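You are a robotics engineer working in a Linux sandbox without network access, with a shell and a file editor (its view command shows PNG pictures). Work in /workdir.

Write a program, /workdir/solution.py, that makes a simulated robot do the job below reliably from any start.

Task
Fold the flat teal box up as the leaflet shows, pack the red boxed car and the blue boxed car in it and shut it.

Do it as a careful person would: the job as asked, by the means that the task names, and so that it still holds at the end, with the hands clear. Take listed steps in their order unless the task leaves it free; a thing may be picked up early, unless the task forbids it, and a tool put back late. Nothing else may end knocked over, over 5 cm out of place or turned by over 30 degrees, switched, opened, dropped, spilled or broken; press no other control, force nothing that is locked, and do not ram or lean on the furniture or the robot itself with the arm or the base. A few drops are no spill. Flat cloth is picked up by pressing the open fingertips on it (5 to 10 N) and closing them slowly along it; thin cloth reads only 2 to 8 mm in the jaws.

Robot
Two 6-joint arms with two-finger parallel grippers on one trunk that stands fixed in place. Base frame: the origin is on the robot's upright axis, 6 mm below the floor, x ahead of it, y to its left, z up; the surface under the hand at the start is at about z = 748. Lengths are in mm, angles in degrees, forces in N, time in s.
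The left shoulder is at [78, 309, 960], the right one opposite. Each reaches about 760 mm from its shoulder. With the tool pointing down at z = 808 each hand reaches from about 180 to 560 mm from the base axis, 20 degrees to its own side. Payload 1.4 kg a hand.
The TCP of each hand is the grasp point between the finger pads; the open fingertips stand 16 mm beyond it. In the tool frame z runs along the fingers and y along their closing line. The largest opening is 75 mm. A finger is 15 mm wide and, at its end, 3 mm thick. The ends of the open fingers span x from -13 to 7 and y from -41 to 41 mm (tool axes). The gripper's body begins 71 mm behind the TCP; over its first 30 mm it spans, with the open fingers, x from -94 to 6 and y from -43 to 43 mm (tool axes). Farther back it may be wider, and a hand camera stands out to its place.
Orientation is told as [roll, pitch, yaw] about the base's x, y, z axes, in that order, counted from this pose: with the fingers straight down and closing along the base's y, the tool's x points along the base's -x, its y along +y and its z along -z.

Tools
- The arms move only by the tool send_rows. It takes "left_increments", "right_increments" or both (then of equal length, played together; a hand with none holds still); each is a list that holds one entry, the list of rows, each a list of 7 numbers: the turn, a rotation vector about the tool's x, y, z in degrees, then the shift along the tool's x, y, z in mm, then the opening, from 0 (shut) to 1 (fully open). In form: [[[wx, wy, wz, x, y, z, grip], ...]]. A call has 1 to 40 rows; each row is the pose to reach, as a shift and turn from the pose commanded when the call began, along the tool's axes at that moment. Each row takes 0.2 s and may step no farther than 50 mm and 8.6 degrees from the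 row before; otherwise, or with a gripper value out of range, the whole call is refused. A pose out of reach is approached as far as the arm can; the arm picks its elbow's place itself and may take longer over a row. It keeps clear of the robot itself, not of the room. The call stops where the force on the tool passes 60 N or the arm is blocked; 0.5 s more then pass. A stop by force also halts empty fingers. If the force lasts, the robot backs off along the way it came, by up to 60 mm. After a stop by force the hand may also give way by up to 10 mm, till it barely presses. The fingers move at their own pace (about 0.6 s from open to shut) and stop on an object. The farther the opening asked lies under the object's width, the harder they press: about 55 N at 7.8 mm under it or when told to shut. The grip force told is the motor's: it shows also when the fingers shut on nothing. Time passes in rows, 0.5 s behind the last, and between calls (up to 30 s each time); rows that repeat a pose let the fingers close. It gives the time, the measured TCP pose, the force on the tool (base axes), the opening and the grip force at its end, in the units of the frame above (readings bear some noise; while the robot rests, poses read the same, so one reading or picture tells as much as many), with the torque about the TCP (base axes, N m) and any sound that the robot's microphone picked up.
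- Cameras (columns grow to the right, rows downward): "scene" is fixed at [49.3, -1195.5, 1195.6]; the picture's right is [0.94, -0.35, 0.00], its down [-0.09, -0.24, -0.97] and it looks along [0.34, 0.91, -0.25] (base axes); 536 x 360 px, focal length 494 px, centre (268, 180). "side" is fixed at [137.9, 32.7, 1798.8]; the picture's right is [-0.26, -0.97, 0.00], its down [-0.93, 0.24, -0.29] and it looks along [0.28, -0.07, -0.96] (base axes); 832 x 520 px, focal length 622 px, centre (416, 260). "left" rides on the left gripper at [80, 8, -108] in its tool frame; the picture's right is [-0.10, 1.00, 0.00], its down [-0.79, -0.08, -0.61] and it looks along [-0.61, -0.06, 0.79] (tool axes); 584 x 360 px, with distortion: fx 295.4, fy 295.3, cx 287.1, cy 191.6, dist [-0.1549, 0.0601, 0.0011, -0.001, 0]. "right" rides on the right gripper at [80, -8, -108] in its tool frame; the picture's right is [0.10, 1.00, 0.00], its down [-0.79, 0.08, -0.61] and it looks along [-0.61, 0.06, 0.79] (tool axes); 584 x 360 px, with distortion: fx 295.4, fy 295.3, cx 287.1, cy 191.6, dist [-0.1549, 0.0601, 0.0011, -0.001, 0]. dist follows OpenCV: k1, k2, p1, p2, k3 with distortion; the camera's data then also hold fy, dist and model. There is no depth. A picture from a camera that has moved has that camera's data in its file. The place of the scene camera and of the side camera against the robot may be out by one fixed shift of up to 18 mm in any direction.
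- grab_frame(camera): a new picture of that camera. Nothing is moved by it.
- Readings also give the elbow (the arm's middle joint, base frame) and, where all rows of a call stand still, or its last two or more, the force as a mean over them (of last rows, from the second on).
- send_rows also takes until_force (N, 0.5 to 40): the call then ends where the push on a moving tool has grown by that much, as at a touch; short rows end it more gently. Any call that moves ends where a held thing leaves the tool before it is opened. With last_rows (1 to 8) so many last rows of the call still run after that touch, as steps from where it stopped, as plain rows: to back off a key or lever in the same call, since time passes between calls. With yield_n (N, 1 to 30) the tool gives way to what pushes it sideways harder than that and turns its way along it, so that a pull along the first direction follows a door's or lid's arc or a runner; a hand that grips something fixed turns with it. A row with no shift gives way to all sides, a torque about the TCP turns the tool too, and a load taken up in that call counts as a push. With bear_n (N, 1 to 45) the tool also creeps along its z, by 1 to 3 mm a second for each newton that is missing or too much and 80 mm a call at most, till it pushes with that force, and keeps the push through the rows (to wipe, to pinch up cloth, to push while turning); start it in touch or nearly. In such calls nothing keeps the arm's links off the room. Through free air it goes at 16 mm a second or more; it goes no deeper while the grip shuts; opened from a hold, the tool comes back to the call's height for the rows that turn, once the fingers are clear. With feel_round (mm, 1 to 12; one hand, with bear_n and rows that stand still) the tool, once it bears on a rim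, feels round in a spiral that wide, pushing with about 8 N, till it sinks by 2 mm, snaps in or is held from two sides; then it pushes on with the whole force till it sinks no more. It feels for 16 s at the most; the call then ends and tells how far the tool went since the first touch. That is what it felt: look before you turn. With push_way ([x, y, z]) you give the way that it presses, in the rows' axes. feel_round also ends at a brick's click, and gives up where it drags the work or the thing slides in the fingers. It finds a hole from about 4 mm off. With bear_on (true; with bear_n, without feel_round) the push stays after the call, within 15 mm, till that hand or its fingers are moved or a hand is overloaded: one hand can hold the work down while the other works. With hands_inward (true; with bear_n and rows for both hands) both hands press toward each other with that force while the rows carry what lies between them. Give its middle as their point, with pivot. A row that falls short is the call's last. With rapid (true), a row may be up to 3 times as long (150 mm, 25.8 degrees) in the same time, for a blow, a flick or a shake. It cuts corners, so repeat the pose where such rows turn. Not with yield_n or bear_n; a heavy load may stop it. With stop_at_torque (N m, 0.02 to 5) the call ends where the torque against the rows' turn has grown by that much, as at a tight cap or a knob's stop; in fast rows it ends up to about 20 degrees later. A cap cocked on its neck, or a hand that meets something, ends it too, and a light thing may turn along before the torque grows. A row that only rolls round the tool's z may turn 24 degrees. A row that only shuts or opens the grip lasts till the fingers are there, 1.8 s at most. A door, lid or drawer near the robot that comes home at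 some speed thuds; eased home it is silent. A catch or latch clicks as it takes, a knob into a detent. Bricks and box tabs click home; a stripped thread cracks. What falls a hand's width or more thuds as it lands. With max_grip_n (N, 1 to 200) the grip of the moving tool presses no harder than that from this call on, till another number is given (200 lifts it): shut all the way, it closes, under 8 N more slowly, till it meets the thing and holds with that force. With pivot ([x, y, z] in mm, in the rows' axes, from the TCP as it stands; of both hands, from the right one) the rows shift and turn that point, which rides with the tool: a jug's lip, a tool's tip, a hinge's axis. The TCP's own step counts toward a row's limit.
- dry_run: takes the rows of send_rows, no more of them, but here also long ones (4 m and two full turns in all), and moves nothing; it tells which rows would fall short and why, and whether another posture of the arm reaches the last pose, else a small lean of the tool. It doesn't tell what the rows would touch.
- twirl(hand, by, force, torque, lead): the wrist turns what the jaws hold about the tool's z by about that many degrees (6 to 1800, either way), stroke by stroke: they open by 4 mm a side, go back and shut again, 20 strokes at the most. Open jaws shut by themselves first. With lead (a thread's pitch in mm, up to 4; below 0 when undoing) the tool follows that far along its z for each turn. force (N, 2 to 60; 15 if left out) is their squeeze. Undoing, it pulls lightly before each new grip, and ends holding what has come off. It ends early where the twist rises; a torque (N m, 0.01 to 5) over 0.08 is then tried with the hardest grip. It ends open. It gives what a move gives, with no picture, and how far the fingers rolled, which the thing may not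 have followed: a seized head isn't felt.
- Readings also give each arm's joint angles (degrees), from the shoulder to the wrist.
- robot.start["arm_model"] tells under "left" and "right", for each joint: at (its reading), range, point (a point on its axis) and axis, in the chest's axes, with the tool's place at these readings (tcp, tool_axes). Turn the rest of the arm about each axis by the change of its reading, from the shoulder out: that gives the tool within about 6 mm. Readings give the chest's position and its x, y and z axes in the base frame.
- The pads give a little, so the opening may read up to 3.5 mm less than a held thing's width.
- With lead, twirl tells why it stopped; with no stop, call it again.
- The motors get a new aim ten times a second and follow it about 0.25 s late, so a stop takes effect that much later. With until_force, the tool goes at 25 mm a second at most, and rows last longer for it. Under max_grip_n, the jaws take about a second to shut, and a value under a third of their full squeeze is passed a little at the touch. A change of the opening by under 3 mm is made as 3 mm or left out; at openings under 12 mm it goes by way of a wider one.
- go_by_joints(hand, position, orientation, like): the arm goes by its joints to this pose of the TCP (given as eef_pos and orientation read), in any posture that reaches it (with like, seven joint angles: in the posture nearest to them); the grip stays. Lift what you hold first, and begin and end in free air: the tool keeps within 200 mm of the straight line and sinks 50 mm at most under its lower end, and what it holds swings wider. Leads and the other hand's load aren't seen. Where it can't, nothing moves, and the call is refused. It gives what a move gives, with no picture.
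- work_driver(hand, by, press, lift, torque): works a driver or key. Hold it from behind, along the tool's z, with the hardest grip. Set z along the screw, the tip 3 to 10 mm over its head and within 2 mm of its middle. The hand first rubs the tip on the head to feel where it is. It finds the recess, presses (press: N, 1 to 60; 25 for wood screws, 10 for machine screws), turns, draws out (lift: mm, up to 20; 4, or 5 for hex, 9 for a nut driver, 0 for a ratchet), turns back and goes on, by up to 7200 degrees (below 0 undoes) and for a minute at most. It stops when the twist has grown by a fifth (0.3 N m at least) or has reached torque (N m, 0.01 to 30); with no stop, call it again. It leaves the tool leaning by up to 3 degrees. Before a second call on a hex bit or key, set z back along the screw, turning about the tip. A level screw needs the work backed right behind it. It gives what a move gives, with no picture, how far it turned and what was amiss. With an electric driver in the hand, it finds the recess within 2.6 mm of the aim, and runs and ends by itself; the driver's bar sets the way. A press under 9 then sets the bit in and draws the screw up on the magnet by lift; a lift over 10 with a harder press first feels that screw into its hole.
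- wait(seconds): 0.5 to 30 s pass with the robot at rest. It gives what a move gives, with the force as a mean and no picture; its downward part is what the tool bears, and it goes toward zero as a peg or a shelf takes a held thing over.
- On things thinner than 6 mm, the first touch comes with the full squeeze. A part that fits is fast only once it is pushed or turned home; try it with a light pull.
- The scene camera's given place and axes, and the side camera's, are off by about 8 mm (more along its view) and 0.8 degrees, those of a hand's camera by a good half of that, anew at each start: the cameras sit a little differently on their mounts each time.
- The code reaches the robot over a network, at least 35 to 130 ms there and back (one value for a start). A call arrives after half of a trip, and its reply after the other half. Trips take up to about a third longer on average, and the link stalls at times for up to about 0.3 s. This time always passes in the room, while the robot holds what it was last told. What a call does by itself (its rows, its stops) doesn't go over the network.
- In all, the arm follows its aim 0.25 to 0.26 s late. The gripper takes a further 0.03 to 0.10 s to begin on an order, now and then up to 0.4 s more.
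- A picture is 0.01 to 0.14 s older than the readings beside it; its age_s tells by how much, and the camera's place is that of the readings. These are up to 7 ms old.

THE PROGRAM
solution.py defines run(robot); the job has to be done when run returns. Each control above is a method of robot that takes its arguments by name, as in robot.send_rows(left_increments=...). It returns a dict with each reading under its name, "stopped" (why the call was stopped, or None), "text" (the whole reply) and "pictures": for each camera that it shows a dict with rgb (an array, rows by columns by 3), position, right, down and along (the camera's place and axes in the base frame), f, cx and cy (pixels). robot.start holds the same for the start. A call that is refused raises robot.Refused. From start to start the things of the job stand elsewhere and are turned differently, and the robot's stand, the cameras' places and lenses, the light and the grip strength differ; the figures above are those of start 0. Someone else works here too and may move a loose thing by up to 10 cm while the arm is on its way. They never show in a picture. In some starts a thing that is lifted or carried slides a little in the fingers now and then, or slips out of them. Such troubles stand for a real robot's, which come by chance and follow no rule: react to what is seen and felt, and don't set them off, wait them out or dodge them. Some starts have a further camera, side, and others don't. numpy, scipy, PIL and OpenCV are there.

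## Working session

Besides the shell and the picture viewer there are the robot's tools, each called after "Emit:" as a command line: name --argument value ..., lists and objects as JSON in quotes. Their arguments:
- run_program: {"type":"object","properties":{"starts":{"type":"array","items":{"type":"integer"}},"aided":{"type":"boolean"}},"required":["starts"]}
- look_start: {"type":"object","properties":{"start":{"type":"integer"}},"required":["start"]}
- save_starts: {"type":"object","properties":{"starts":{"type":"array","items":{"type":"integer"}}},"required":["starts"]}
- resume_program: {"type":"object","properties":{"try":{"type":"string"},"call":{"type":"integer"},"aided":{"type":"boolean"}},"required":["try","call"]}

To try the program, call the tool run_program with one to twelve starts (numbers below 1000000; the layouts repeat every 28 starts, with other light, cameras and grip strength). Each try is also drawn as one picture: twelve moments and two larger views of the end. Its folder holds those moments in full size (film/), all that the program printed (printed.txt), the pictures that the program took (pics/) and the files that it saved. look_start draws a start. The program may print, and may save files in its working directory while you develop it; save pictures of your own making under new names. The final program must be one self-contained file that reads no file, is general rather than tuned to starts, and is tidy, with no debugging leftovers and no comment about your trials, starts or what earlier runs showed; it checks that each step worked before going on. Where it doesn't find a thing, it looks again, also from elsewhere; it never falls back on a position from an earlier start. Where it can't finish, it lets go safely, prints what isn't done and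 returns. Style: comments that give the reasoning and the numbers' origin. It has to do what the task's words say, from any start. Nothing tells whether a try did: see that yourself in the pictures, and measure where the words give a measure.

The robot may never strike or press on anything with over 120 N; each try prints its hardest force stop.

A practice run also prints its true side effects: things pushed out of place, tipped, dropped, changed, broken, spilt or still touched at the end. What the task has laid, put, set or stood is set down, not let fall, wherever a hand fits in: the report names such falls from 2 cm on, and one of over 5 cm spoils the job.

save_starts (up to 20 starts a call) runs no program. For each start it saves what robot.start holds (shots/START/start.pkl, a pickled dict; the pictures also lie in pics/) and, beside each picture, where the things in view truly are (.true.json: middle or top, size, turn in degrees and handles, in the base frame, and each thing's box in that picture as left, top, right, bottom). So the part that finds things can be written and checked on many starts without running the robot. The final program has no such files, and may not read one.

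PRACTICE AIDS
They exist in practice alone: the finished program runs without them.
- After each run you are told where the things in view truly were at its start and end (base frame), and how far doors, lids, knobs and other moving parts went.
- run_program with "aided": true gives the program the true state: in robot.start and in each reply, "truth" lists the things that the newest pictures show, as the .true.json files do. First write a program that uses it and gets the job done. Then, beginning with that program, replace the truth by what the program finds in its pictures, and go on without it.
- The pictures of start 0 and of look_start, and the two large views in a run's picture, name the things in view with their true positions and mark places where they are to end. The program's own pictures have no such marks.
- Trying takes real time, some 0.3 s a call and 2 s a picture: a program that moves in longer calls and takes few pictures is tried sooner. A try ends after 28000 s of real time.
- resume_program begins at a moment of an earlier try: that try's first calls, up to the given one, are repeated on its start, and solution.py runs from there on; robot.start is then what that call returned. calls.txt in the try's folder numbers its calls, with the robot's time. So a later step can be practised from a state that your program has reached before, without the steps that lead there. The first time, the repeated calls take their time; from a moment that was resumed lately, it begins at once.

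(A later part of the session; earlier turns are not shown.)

```bash
cd /workdir && ls && wc -l *.py && cat core.py
```

```text
__pycache__
avg.npy
avg.py
cal1.py
cal2.py
cal3.py
cal4.py
core.py
dry.py
geo.py
lg.py
lib0.py
mont.py
pics
plan1.py
rect.py
runs
s2.py
s3.py
shots
solution.py
srch.py
st2.py
st3.py
st4.py
st5.py
start0
steps.py
tab.py
tips.py
v
vis0.py
   24 avg.py
   15 cal1.py
   35 cal2.py
   38 cal3.py
   29 cal4.py
  138 core.py
   31 dry.py
   39 geo.py
    9 lg.py
   98 lib0.py
   15 mont.py
   37 plan1.py
   15 rect.py
   13 s2.py
    7 s3.py
   11 solution.py
   17 srch.py
  125 st2.py
   70 st3.py
   32 st4.py
   87 st5.py
   59 steps.py
   19 tab.py
   45 tips.py
  133 vis0.py
 1141 total
from vis0 import *
from tips import mount,find_tip,finger_pts,PAR
from scipy.optimize import least_squares
import os
np.set_printoptions(precision=1,suppress=True,linewidth=170)
def rv(w): return Rot.from_rotvec(w,degrees=True).as_matrix()
def unrv(R): return Rot.from_matrix(R).as_rotvec(degrees=True)
def grav(K,q):
    p,R,P,A=K.fk(q,True)
    ms=[(1.0,(P[1]+P[2])/2,1),(1.0,(P[2]+P[3])/2,2),(0.4,(P[3]+P[4])/2,3),(0.4,P[5],4),(0.8,p+R@[-40,0,-85],5)]
    return np.array([sum(A[j]@np.cross(c-P[j],[0,0,-9.81*m]) for m,c,k in ms if k>=j) for j in range(6)])/1000
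QM=np.array([25,40,95,45,90,0.]); GM=np.array([0,7,4,1,0,0.])
SIG=np.r_[1.5,1.5,1.5,4,2,4, .5,1,.5,.5,.5,.2, 1e-3,.08,.1,.4,.6,.1, 4,4,4,.4,.4,.4]
TIP=np.array([0,0,16.]); KJ=np.array([80,80,80,10,10,10.])
class Hand:
    def __init__(s,start,h):
        s.h=h; s.sg=1 if h=='left' else -1; s.K=Kin(start,h); s.x=np.zeros(24); s.q=s.K.at.copy(); s.read(start)
        s.cmd=s.raw; s.qc=s.q.copy(); s.grip=min(1,s.w/75); s.aim=s.pose(); s.W=np.zeros(6); s.bias=np.zeros(6)
    def read(s,r):
        h=s.h; s.raw=np.array(r[h+'_eef_pos'],float),rpy(*r[h+'_orientation']); s.w=r[h+'_grip_width']; s.F=np.array(r[h+'_ft_force'])
        s.q=s.K.ik(*s.raw,np.array(r[h+'_joint angles'])[s.K.idx])[0]
    def feat(s,q): return np.radians(q-QM),grav(s.K,q)-GM*np.sign(grav(s.K,QM))
    def dq(s,q,x=None,f=None):
        x=s.x if x is None else x; e,g=s.feat(q) if f is None else f
        return x[:6]+x[6:12]*e+x[12:18]*g
    def pose(s,q=None,x=None,f=None):
        q=s.q if q is None else q; return s.K.fk(q+s.dq(q,x,f))
    def mnt(s,x=None):
        x=s.x if x is None else x; Rm,pm=mount(s.h); return Rm@rv(x[21:24]),pm+x[18:21]
    def cam(s,q=None,x=None,f=None):
        p,R=s.pose(q,x,f); Rm,pm=s.mnt(x); return R@Rm,p+R@pm
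    def solve(s,p,R,q0):
        qt,e,_=s.K.ik(p,R,q0+s.dq(q0)); q=qt-s.dq(qt); q=qt-s.dq(q)
        return q,e,np.minimum(q-s.K.rng[:,0],s.K.rng[:,1]-q).min()
def lerp(a,b,step,rstep):
    w=unrv(a[1].T@b[1]); n=max(1,int(np.ceil(np.linalg.norm(b[0]-a[0])/step)),int(np.ceil(np.linalg.norm(w)/rstep)),int(np.ceil(np.linalg.norm(a[3][:3]-b[3][:3])/2.5)))
    return n,w
class Rig:
    def __init__(s,robot):
        s.r=robot; s.last=robot.start; s.H={h:Hand(robot.start,h) for h in('left','right')}; s.L=s.H['left'];s.R=s.H['right']; s.n=0; s.ang={}; s.pics=[]
        s.box={}
    def __getstate__(s): return {k:v for k,v in s.__dict__.items() if k not in('r','pics','last')}
    def save(s,name): pickle.dump(s,open(f'state_{name}.pkl','wb')); print('saved',name,'call',s.n)
    @staticmethod
    def load(robot,path):
        s=pickle.load(open(path,'rb')); s.r=robot; s.last=robot.start; s.pics=[]
        for H in s.H.values(): H.__dict__.setdefault('W',np.zeros(6)); H.__dict__.setdefault('bias',np.zeros(6))
        return s
    def play(s,P,**kw):
        C={}
        for h,path in P.items():
            H=s.H[h]; q=H.qc; C[h]=[]
            for p,R,g,W in path:
                q,e,m=H.solve(p,R,q); q=q+np.degrees(H.K.jac(q).T@W/1000/KJ)+H.bias; m=np.minimum(q-H.K.rng[:,0],H.K.rng[:,1]-q).min()
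                if e>1 or m<1: raise RuntimeError(f'reach {h} {p} {torpy(R)} {q} {e} {m}')
                C[h].append((q,float(np.clip(g,0,1))))
        while any(C.values()):
            rows={}
            for h in C:
                H=s.H[h]; p0,Ra=H.cmd; rows[h+'_increments']=[[[*map(float,unrv(Ra.T@Rc)),*map(float,Ra.T@(pc-p0)),g] for (pc,Rc),g in ((H.K.fk(q),g) for q,g in C[h][:40])]]
            s.last=s.r.send_rows(**rows,**kw); s.n+=1
            for H in s.H.values(): H.read(s.last)
            note=[l for l in s.last['text'].split('\n') if not l.startswith(('stops so far','t:','left','right','chest','truth'))]
            if note: print('NOTE',s.n,note)
            if 'commanded pose is now the measured' in s.last['text']:
                for h in C: H=s.H[h]; H.cmd=H.raw; H.qc=H.q.copy(); H.aim=H.pose(); H.W=np.zeros(6)
                if 'held thing left' not in s.last['stopped']: raise RuntimeError(f'STOP {s.n} {s.last["stopped"]}')
                k=int(s.last['stopped'].split('row ')[1].split()[0])-1; n=1+int(max(np.abs(C[h][k][0]-s.H[h].q).sum() for h in C)/4)
                C={h:[(s.H[h].q+(c[k][0]-s.H[h].q)*j/n,c[k][1]) for j in range(1,n)]+c[k:] for h,c in C.items()}
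            else:
                for h in C: H=s.H[h]; H.qc=C[h][:40][-1][0]; H.cmd=H.K.fk(H.qc); C[h]=C[h][40:]
            with open('log.pkl','ab') as f: pickle.dump({h:(H.qc,H.q,H.F,s.last[h+'_torque'],H.w,s.last['t']) for h,H in s.H.items()},f)
        for h,path in P.items(): H=s.H[h]; p,R,H.grip,H.W=path[-1]; H.aim=(p,R)
    def move(s,step=30,rstep=7,hold=0,kw={},**T):
        # each target: (p,R,g) or list of them
        T={h:[(*w,np.zeros(6))[:4] for w in (t if isinstance(t,list) else [t])] for h,t in T.items()}; M=max(map(len,T.values())); P={h:[] for h in T}
        cur={h:(*s.H[h].aim,s.H[h].grip,s.H[h].W) for h in T}
        for k in range(M):
            nx={h:t[min(k,len(t)-1)] for h,t in T.items()}; n=max(lerp(cur[h],nx[h],step,rstep)[0] for h in T)
            for h in T:
                a,b=cur[h],nx[h]; w=unrv(a[1].T@b[1])
                P[h]+=[(a[0]+(b[0]-a[0])*j/n,a[1]@rv(w*j/n),a[2]+(b[2]-a[2])*j/n,a[3]+(b[3]-a[3])*j/n) for j in range(1,n+1)]
            cur=nx
        for h in T: P[h]+=[P[h][-1]]*hold
        s.play(P,**kw)
    def jaws(s,h,g,N=200):
        H=s.H[h]; s.play({h:[(*H.aim,g,H.W)]},max_grip_n=N)
        if g==0 and N==200 and H.w>2: s.play({h:[(*H.aim,g,H.W)]*3})
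    def grab(s,c):
        r=s.r.grab_frame(camera=c); s.n+=1; s.tr=r; return r['pictures'][c]
    def at(s,h,uvz,R,pt=TIP,g=0,F=(0,0,0)):
        o,B=s.box[h]; R=B@R; r=R@np.array(pt,float); F=B@np.array(F,float); return (o+B@np.array(uvz,float)-r,R,g,np.r_[F,np.cross(r,F)])
    def force(s,h,pt=TIP):
        H=s.H[h]; J=H.K.jac(H.q); r=H.pose()[1]@np.array(pt,float); Jp=(J[:3]+np.cross(J[3:].T,r).T)/1000; w=1/np.array([.4,.4,.4,.1,.08,.08])
        return s.box[h][1].T@np.linalg.lstsq(Jp.T*w[:,None],w*KJ*np.radians(H.qc-H.bias-H.q),rcond=None)[0]
    def learn(s,h,k=1): H=s.H[h]; H.bias=H.bias+k*(H.qc-H.q-H.bias)
    def rel(s,h,pt=TIP):
        o,B=s.box[h]; p,R=s.H[h].pose(); return B.T@(p+R@np.array(pt,float)-o)
    def sight(s,h,wide=False):
        H=s.H[h]; c=s.grab(h); s.ang.update({k:v for k,v in truth(s.tr).items() if k!='box'}); o,B=s.box[h]; Rw,pw=H.cam(); Rc,pc=B.T@Rw,B.T@(pw-o); m=finger_mask(c,h,H.w,8)
        if wide: Rc=coarse(c,Rc,pc,s.ang,m)
        R2,p2,inf=fit(c,Rc,pc,s.ang,m)
        pickle.dump(dict(h=h,c=c,q=H.q,w=H.w,x=H.x,box=s.box[h],ang=dict(s.ang),truth=s.tr['truth']),open('looks.pkl','ab'))
        return dict(h=h,c=c,q=H.q.copy(),R=R2,p=p2,A=inf['A'],n=int(np.sum(abs(inf['r'])<1)),nv=inf['nv'],f=H.feat(H.q))
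    def calibrate(s,views):
        tips={}
        for h,H in s.H.items():
            C=[v['c'] for v in views if v['h']==h]; m=np.percentile(np.array([c['rgb'] for c in C]),70,axis=0)
            G=np.minimum(m.max(2),130).astype(np.float32); tips[h]=np.array([find_tip(G,C[0],h,sg)[0] for sg in(-1,1)]),C[0]
        AP=np.array([finger_pts(sg,PAR,76.4)[2:4].mean(0) for sg in(-1,1)]); o0,B0=s.box['left']; lever=np.array([0,-20,145.])
        def res(x,rep=False):
            X={'left':x[:24],'right':x[24:48]}; o=o0+x[48:51]; B=B0@rv([0,0,x[51]]); out=[]
            for v in views:
                Rw,pw=s.H[v['h']].cam(v['q'],X[v['h']],v['f']); Rc,pc=B.T@Rw,B.T@(pw-o)
                out.append(np.r_[unrv(v['R'].T@Rc)/.2,(pc+Rc@lever-v['p']-v['R']@lever)/.8])
            if rep: return np.array(out)*np.r_[[.2]*3,[.8]*3]
            for h,H in s.H.items(): out+=[X[h]/SIG,(proj(tips[h][1],*H.mnt(X[h]),AP)-tips[h][0]).ravel()/.3]
            return np.concatenate(out)
        x=least_squares(res,np.zeros(52),max_nfev=10).x
        s.L.x,s.R.x=x[:24],x[24:48]; b=(o0+x[48:51],B0@rv([0,0,x[51]])); s.box={'left':b,'right':b}
        for H in s.H.values(): H.aim=H.pose(H.qc)
        e=res(x,True); print('cal',e.std(0).round(2),'box',b[0],unrv(b[1])[2].round(2),s.L.x[:6],s.R.x[:6],s.L.x[18:21],s.R.x[18:21])
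    def survey(s):
        o,B=s.box['left']; views=[]
        park={'left':(np.array([300,280,950.]),rpy(0,-10,-20),1),'right':(np.array([300,-280,950.]),rpy(0,-10,20),1)}
        s.move(**park)
        for h,H in s.H.items():
            sg=H.sg
            for roll,pitch,yaw,z,u,v in((0,0,20,150,0,0),(25,-15,10,90,20,0),(35,10,-10,60,-20,20),(0,-30,60,70,0,0),(0,10,90,80,30,0),(-10,-5,45,60,-60,0),(15,-20,0,60,60,0)):
                R=rpy(-sg*roll,pitch,-sg*yaw); aim=o+B@[u,sg*v,0]; d=R@[-.5,0,.86]; p=aim+d/d[2]*(z+115)-R@[80,0,-108]
                q,e,m=H.solve(p,R,H.qc)
                if e>1 or m<6: print('skip',h,roll,pitch,yaw); continue
                s.move(**{h:(p,R,1)},hold=1); views.append(s.sight(h,True))
            s.move(**{h:[(H.aim[0]*[1,1,0]+[0,0,900],rpy(0,-20,-sg*20),1),park[h]]})
        s.calibrate(views)
    def look(s,h,wide=False):
        v=s.sight(h,wide); Rw,pw=s.H[h].cam(); B=Rw@v['R'].T; o=pw-B@v['p']; o0,B0=s.box[h]
        return o,B
```

```bash
cd /workdir && cat lib0.py steps.py
```

```text
import numpy as np, pickle
from scipy.spatial.transform import Rotation as Rot
R0=np.diag([-1.,1,-1])
def rpy(r,p,y): return Rot.from_euler('xyz',[r,p,y],degrees=True).as_matrix()@R0
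def torpy(R): return Rot.from_matrix(R@R0).as_euler('xyz',degrees=True)
class Bot:
    def __init__(s,robot):
        s.r=robot; s.last=robot.start; s.log=[]
        s.cmd={h:s.meas(h) for h in('left','right')}
        s.grip={h:s.last[h+'_grip_width']/75 for h in('left','right')}
    def meas(s,h): return np.array(s.last[h+'_eef_pos'],float),rpy(*s.last[h+'_orientation'])
    def rows(s,h,poses):
        p0,R0_=s.cmd[h]
        return [[*map(float,Rot.from_matrix(R0_.T@R).as_rotvec(degrees=True)),*map(float,R0_.T@(p-p0)),float(g)] for p,R,g in poses]
    def move(s,step=30,rstep=7,hold=0,kw={},**t):
        n=1
        for h,(p,R,g) in t.items():
            p0,Ra=s.cmd[h]
            n=max(n,int(np.ceil(np.linalg.norm(np.array(p)-p0)/step)),int(np.ceil(np.degrees(Rot.from_matrix(Ra.T@R).magnitude())/rstep)))
        P={}
        for h,(p,R,g) in t.items():
            p0,Ra=s.cmd[h]; w=Rot.from_matrix(Ra.T@R).as_rotvec()
            P[h]=[(p0+(np.array(p)-p0)*min(1,k/n),Ra@Rot.from_rotvec(w*min(1,k/n)).as_matrix(),g) for k in range(1,n+1+hold)]
        return s.play(P,**kw)
    def play(s,P,**kw):
        N=len(next(iter(P.values())))
        for i in range(0,N,40):
            s.last=s.r.send_rows(**{h+'_increments':[s.rows(h,q[i:i+40])] for h,q in P.items()},**kw)
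            for h,q in P.items():
                p,R,g=q[i:i+40][-1]; s.cmd[h]=(p,R); s.grip[h]=g
            s.log.append({k:v for k,v in s.last.items() if k!='pictures'})
            if s.last['stopped']: print('STOP',s.last['stopped']); break
        return s.last
    def rep(s,h,tag=''):
        p,R=s.meas(h); pc,Rc=s.cmd[h]
        print(tag,h,'t',s.last['t'],'p',p,'err',np.round(p-pc,1),'rerr',np.round(Rot.from_matrix(R@Rc.T).as_rotvec(degrees=True),1),'F',s.last[h+'_ft_force'],'w',s.last[h+'_grip_width'])
def rotv(a,deg):
    a=np.array(a,float); return Rot.from_rotvec(a/np.linalg.norm(a)*np.radians(deg)).as_matrix()
class Kin:
    def __init__(s,start,h):
        m=start['arm_model'][h]; s.idx=[0,1,3,4,5,6]
        s.at=np.array(m['at'])[s.idx]; s.rng=np.array(m['range'])[s.idx]
        s.pt=np.array(m['point'])[s.idx]+start['chest position']; ax=np.array(m['axis'])[s.idx]; s.ax=ax/np.linalg.norm(ax,axis=1)[:,None]
        s.tcp=np.array(m['tcp'])+start['chest position']; s.R=Rot.from_matrix(np.array(m['tool_axes']).T).as_matrix()
    def fk(s,q,full=False):
        R=np.eye(3);t=np.zeros(3);P=[];A=[]
        for i in range(6):
            P.append(R@s.pt[i]+t);A.append(R@s.ax[i])
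            a=s.ax[i];th=np.radians(q[i]-s.at[i]);K=np.array([[0,-a[2],a[1]],[a[2],0,-a[0]],[-a[1],a[0],0]])
            Ri=np.eye(3)+np.sin(th)*K+(1-np.cos(th))*K@K
            t=R@(s.pt[i]-Ri@s.pt[i])+t;R=R@Ri
        p=R@s.tcp+t
        return (p,R@s.R,np.array(P),np.array(A)) if full else (p,R@s.R)
    def jac(s,q):
        p,R,P,A=s.fk(q,True); return np.vstack([np.cross(A,p-P).T,A.T])
    def ik(s,p,R,q=None):
        q=np.array([0,30,90,60,90,0.]) if q is None else np.array(q,float)
        for it in range(60):
            pp,RR,P,A=s.fk(q,True)
            e=np.r_[p-pp,200*Rot.from_matrix(R@RR.T).as_rotvec()]
            if np.linalg.norm(e)<0.05: break
            J=np.vstack([np.cross(A,pp-P).T,200*A.T])
            d=np.degrees(np.linalg.solve(J.T@J+25*np.eye(6),J.T@e))
            q=q+d*min(1,20/np.abs(d).max())
        return q,np.linalg.norm(e),np.minimum(q-s.rng[:,0],s.rng[:,1]-q).min()
import cv2
def project(c,P):
    P=np.asarray(P,float)-c['position']
    z=P@c['along']; x=P@c['right']/z; y=P@c['down']/z
    if 'dist' in c:
        k1,k2,p1,p2,k3=c['dist']; r=np.minimum(x*x+y*y,3); d=1+k1*r+k2*r*r
        x,y=x*d+2*p1*x*y+p2*(r+2*x*x),y*d+p1*(r+2*y*y)+2*p2*x*y
    return np.stack([c['f']*x+c['cx'],c.get('fy',c['f'])*y+c['cy']],-1)
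def rectify(c,o,ex,ey,xr,yr,k=4,grid=10):
    X,Y=np.meshgrid(np.arange(xr[0],xr[1],1/k),np.arange(yr[0],yr[1],1/k))
    uv=project(c,np.array(o)+X[...,None]*np.array(ex)+Y[...,None]*np.array(ey)).astype(np.float32)
    im=cv2.remap(np.ascontiguousarray(c['rgb'][:,:,::-1]),uv[...,0]-.5,uv[...,1]-.5,cv2.INTER_CUBIC)
    if grid:
        o2=im.copy()
        for x in range(int(np.ceil(xr[0]/grid))*grid,xr[1],grid):
            cv2.line(o2,(int((x-xr[0])*k),0),(int((x-xr[0])*k),9999),(0,255,255) if x%50 else (0,0,255),1)
            if x%20==0: cv2.putText(im,str(x),(int((x-xr[0])*k)+1,10),0,.35,(0,255,0),1);cv2.putText(o2,str(x),(int((x-xr[0])*k)+1,10),0,.35,(0,255,0),1)
        for y in range(int(np.ceil(yr[0]/grid))*grid,yr[1],grid):
            cv2.line(o2,(0,int((y-yr[0])*k)),(9999,int((y-yr[0])*k)),(0,255,255) if y%50 else (0,0,255),1)
            if y%20==0: cv2.putText(im,str(y),(0,int((y-yr[0])*k)),0,.35,(0,255,0),1);cv2.putText(o2,str(y),(0,int((y-yr[0])*k)),0,.35,(0,255,0),1)
        im=cv2.addWeighted(im,.75,o2,.25,0)
    return im
SHORT={'left side':'LS','right side':'RS','left front ear':'LFE','right front ear':'RFE','left back ear':'LBE','right back ear':'RBE','front wall':'FW','wall top':'WT','inner wall':'IW','back wall':'BW','lid':'LID','left lid wing':'LW','right lid wing':'RW','lid flap':'FL'}
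def truth(r):
    o={}
    for t in r.get('truth',[]):
        n=t['name']
        if n=='flat teal box': o['box']=[*t['centre'],t['yaw']+90,t['tilt']]
        elif n[14:] in SHORT and abs(t['now'])>0.4: o[SHORT[n[14:]]]=t['now']
    return o
def boxframe(r):
    t=[t for t in r['truth'] if t['name']=='flat teal box'][0]
    return np.array([*t['centre'][:2],t['centre'][2]-1.5]),rotv([0,0,1],t['yaw']+90)
from core import *
def tool(z,x):
    z=np.array(z,float); z/=np.linalg.norm(z); x=np.array(x,float); x-=z*(x@z); x/=np.linalg.norm(x); return np.array([x,np.cross(z,x),z]).T
U,V,Z=np.eye(3); sn,cs=lambda a:np.sin(np.radians(a)),lambda a:np.cos(np.radians(a))
SEEN={}
def T(b,tag,h=None,pt=TIP):
    t=truth(b.last); print(tag,*([b.rel(h,pt),b.H[h].w] if h else []),t.pop('box',''),' '.join(f'{k}{v:.0f}' for k,v in sorted(t.items()) if abs(v-SEEN.get(k,0))>1.5 and not SEEN.update({k:v})))
def sync(b):
    b.grab('side'); t=truth(b.tr); t.pop('box',0); b.ang={**{k:v for k,v in b.ang.items() if abs(v)>10},**t}
def relook(b,h,wide=False):
    b.box[h]=b.look(h,wide)
    if type(b.r).__name__!='R': o,B=boxframe(b.tr); b.box[h]=(np.r_[o[:2],735.5]+[16.5,-4,-4.5],B)
def drag(b,h,xy,yaw):
    H=b.H[h]
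    for it in range(4):
        o,B=b.box[h]; y0=np.degrees(np.arctan2(B[1,0],B[0,0])); d=np.array(xy)-o[:2]
        if np.linalg.norm(d)<6 and abs(yaw-y0)<2: return
        R=tool(-Z,-U); F=(0,0,-8)
        b.move(**{h:b.at(h,(0,0,50),R,g=1)},hold=1); b.move(**{h:[b.at(h,(0,0,3),R,g=1),b.at(h,(0,0,3),R,g=1,F=F)]},step=12)
        p0,R0_=H.pose(); goal=(np.r_[xy,o[2]],rv([0,0,yaw-y0])@B); b.box[h]=goal; lead=np.zeros(3)
        for k in range(3):
            b.move(**{h:b.at(h,(0,0,3),R,g=1,F=F+goal[1].T@lead)},step=8,rstep=3,hold=1)
            p,Rn=H.pose(); Q=Rn@R0_.T; now=p+Q@(o-p0); e=(goal[0]-now)*[1,1,0]; print(' drag',e)
            if np.linalg.norm(e)<4: break
            lead=lead+.2*e
        turn=unrv(Q)[2]; b.box[h]=(np.r_[now[:2],o[2]],rv([0,0,turn])@B)
        b.move(**{h:[b.at(h,(0,0,3),R,g=1,F=F),b.at(h,(0,0,3),R,g=1),b.at(h,(0,0,110),R,g=1)]},hold=1); relook(b,h,True)
def straddle(b,h,c,n,L,cam,phi0,d,amax,N=12,Fd=18,log=True):
    # c: point of the crease (table level), n: outward unit vector
    H=b.H[h]; c=np.array(c,float); R0_=tool(-Z,cam); ax=np.cross(n,Z); side=-np.sign(R0_[:,1]@n)
    hh=L*sn(phi0)+1.5*(1-cs(phi0)); a0=-np.degrees(np.arctan(3.3/(d+L+6)))
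    def geo(al):
        dl=np.degrees(np.arcsin(min(1,(hh+d*sn(al-a0))/L))); return d*cs(al)+L*cs(dl)+1.5*sn(dl),al-a0+dl
    def P(al,w,z=3,F=0,g=None): return b.at(h,c-n*d+Z*z,rotv(ax,al)@R0_,(0,side*(w/2+1),16),w/75 if g is None else g,(0,0,-F))
    w0=geo(a0)[0]; wo=min(75,w0+9); up=max(14,hh+10); top=min(100,max(70,b.rel(h)[2]))
    b.move(**{h:[P(a0,wo,top),P(a0,wo,70)]},hold=2,kw=dict(max_grip_n=N)); b.learn(h,.7); relook(b,h)
    b.move(**{h:[P(a0,wo,up)]},step=15); b.move(**{h:[P(a0,wo,3),P(a0,wo,3,Fd)]},step=6)
    if log: T(b,'down',h,(0,side*H.w/2,16))
    b.move(**{h:[P(a0,w,3,Fd) for w in np.linspace(wo,w0,4)[1:]]+[P(a0,w0,3,Fd,0)]},hold=3)
    if log: T(b,'shut',h,(0,side*H.w/2,16))
    b.move(**{h:[P(a,geo(a)[0],3,Fd,0) for a in np.linspace(a0,amax,int((amax-a0)/3)+1)[1:]]},hold=1)
    w1,ph=geo(amax)
    if log: T(b,f'top want {w1:.1f} {ph:.0f}',h,(0,side*H.w/2,16))
    b.move(**{h:[P(amax,min(75,w1+8),3,Fd),P(amax-8,min(75,w1+14),3,Fd/2),P(amax-12,75,3,0),P(amax-12,75,15),P(5,75,70)]},step=15)
    if log: T(b,'left')
def pinchwall(b,h,c,n,L,cam,phi0,over,N=25,Fd=10,log=True):
    H=b.H[h]; c=np.array(c,float); R0_=tool(-Z,cam); ax=np.cross(n,Z); side=-np.sign(R0_[:,1]@n)
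    def P(al,w,d,z=3,F=0,g=None): return b.at(h,c-n*d+Z*z,rotv(ax,al)@R0_,(0,side*(w/2+.5),16),w/75 if g is None else g,(0,0,-F))
    d=max(7,7-L*cs(phi0)); w0=d+max(0,L*cs(phi0))+2; wo=w0+7
    b.move(**{h:[P(0,wo,d,max(70,b.rel(h)[2])),P(0,wo,d,70)]},hold=2,kw=dict(max_grip_n=N)); b.learn(h,.7); relook(b,h)
    b.move(**{h:[P(0,wo,d,15)]},step=12); b.move(**{h:[P(0,wo,d,3),P(0,wo,d,3,Fd)]},step=6)
    if log: T(b,'down',h,(0,side*H.w/2,16))
    b.move(**{h:[P(0,w,min(d,w-1.5),3,Fd) for w in np.linspace(wo,3,int(wo/4))[1:]]+[P(0,3,1.5,3,Fd,0)]},hold=4)
    if log: T(b,'shut',h,(0,side*H.w/2,16))
    b.move(**{h:P(over,3,1.5,3,Fd,0)},rstep=3,hold=1)
    if log: T(b,'over %s'%unrv((b.box[h][1].T@H.pose()[1])@R0_.T),h,(0,side*H.w/2,16))
    b.move(**{h:[P(over-16,3,1.5,3,Fd,0)]},rstep=4)
    b.move(**{h:[P(over-16,20,10,3,0)]},hold=2); b.move(**{h:[P(0,20,10,70,0)]},step=15)
    if log: T(b,'left')
```

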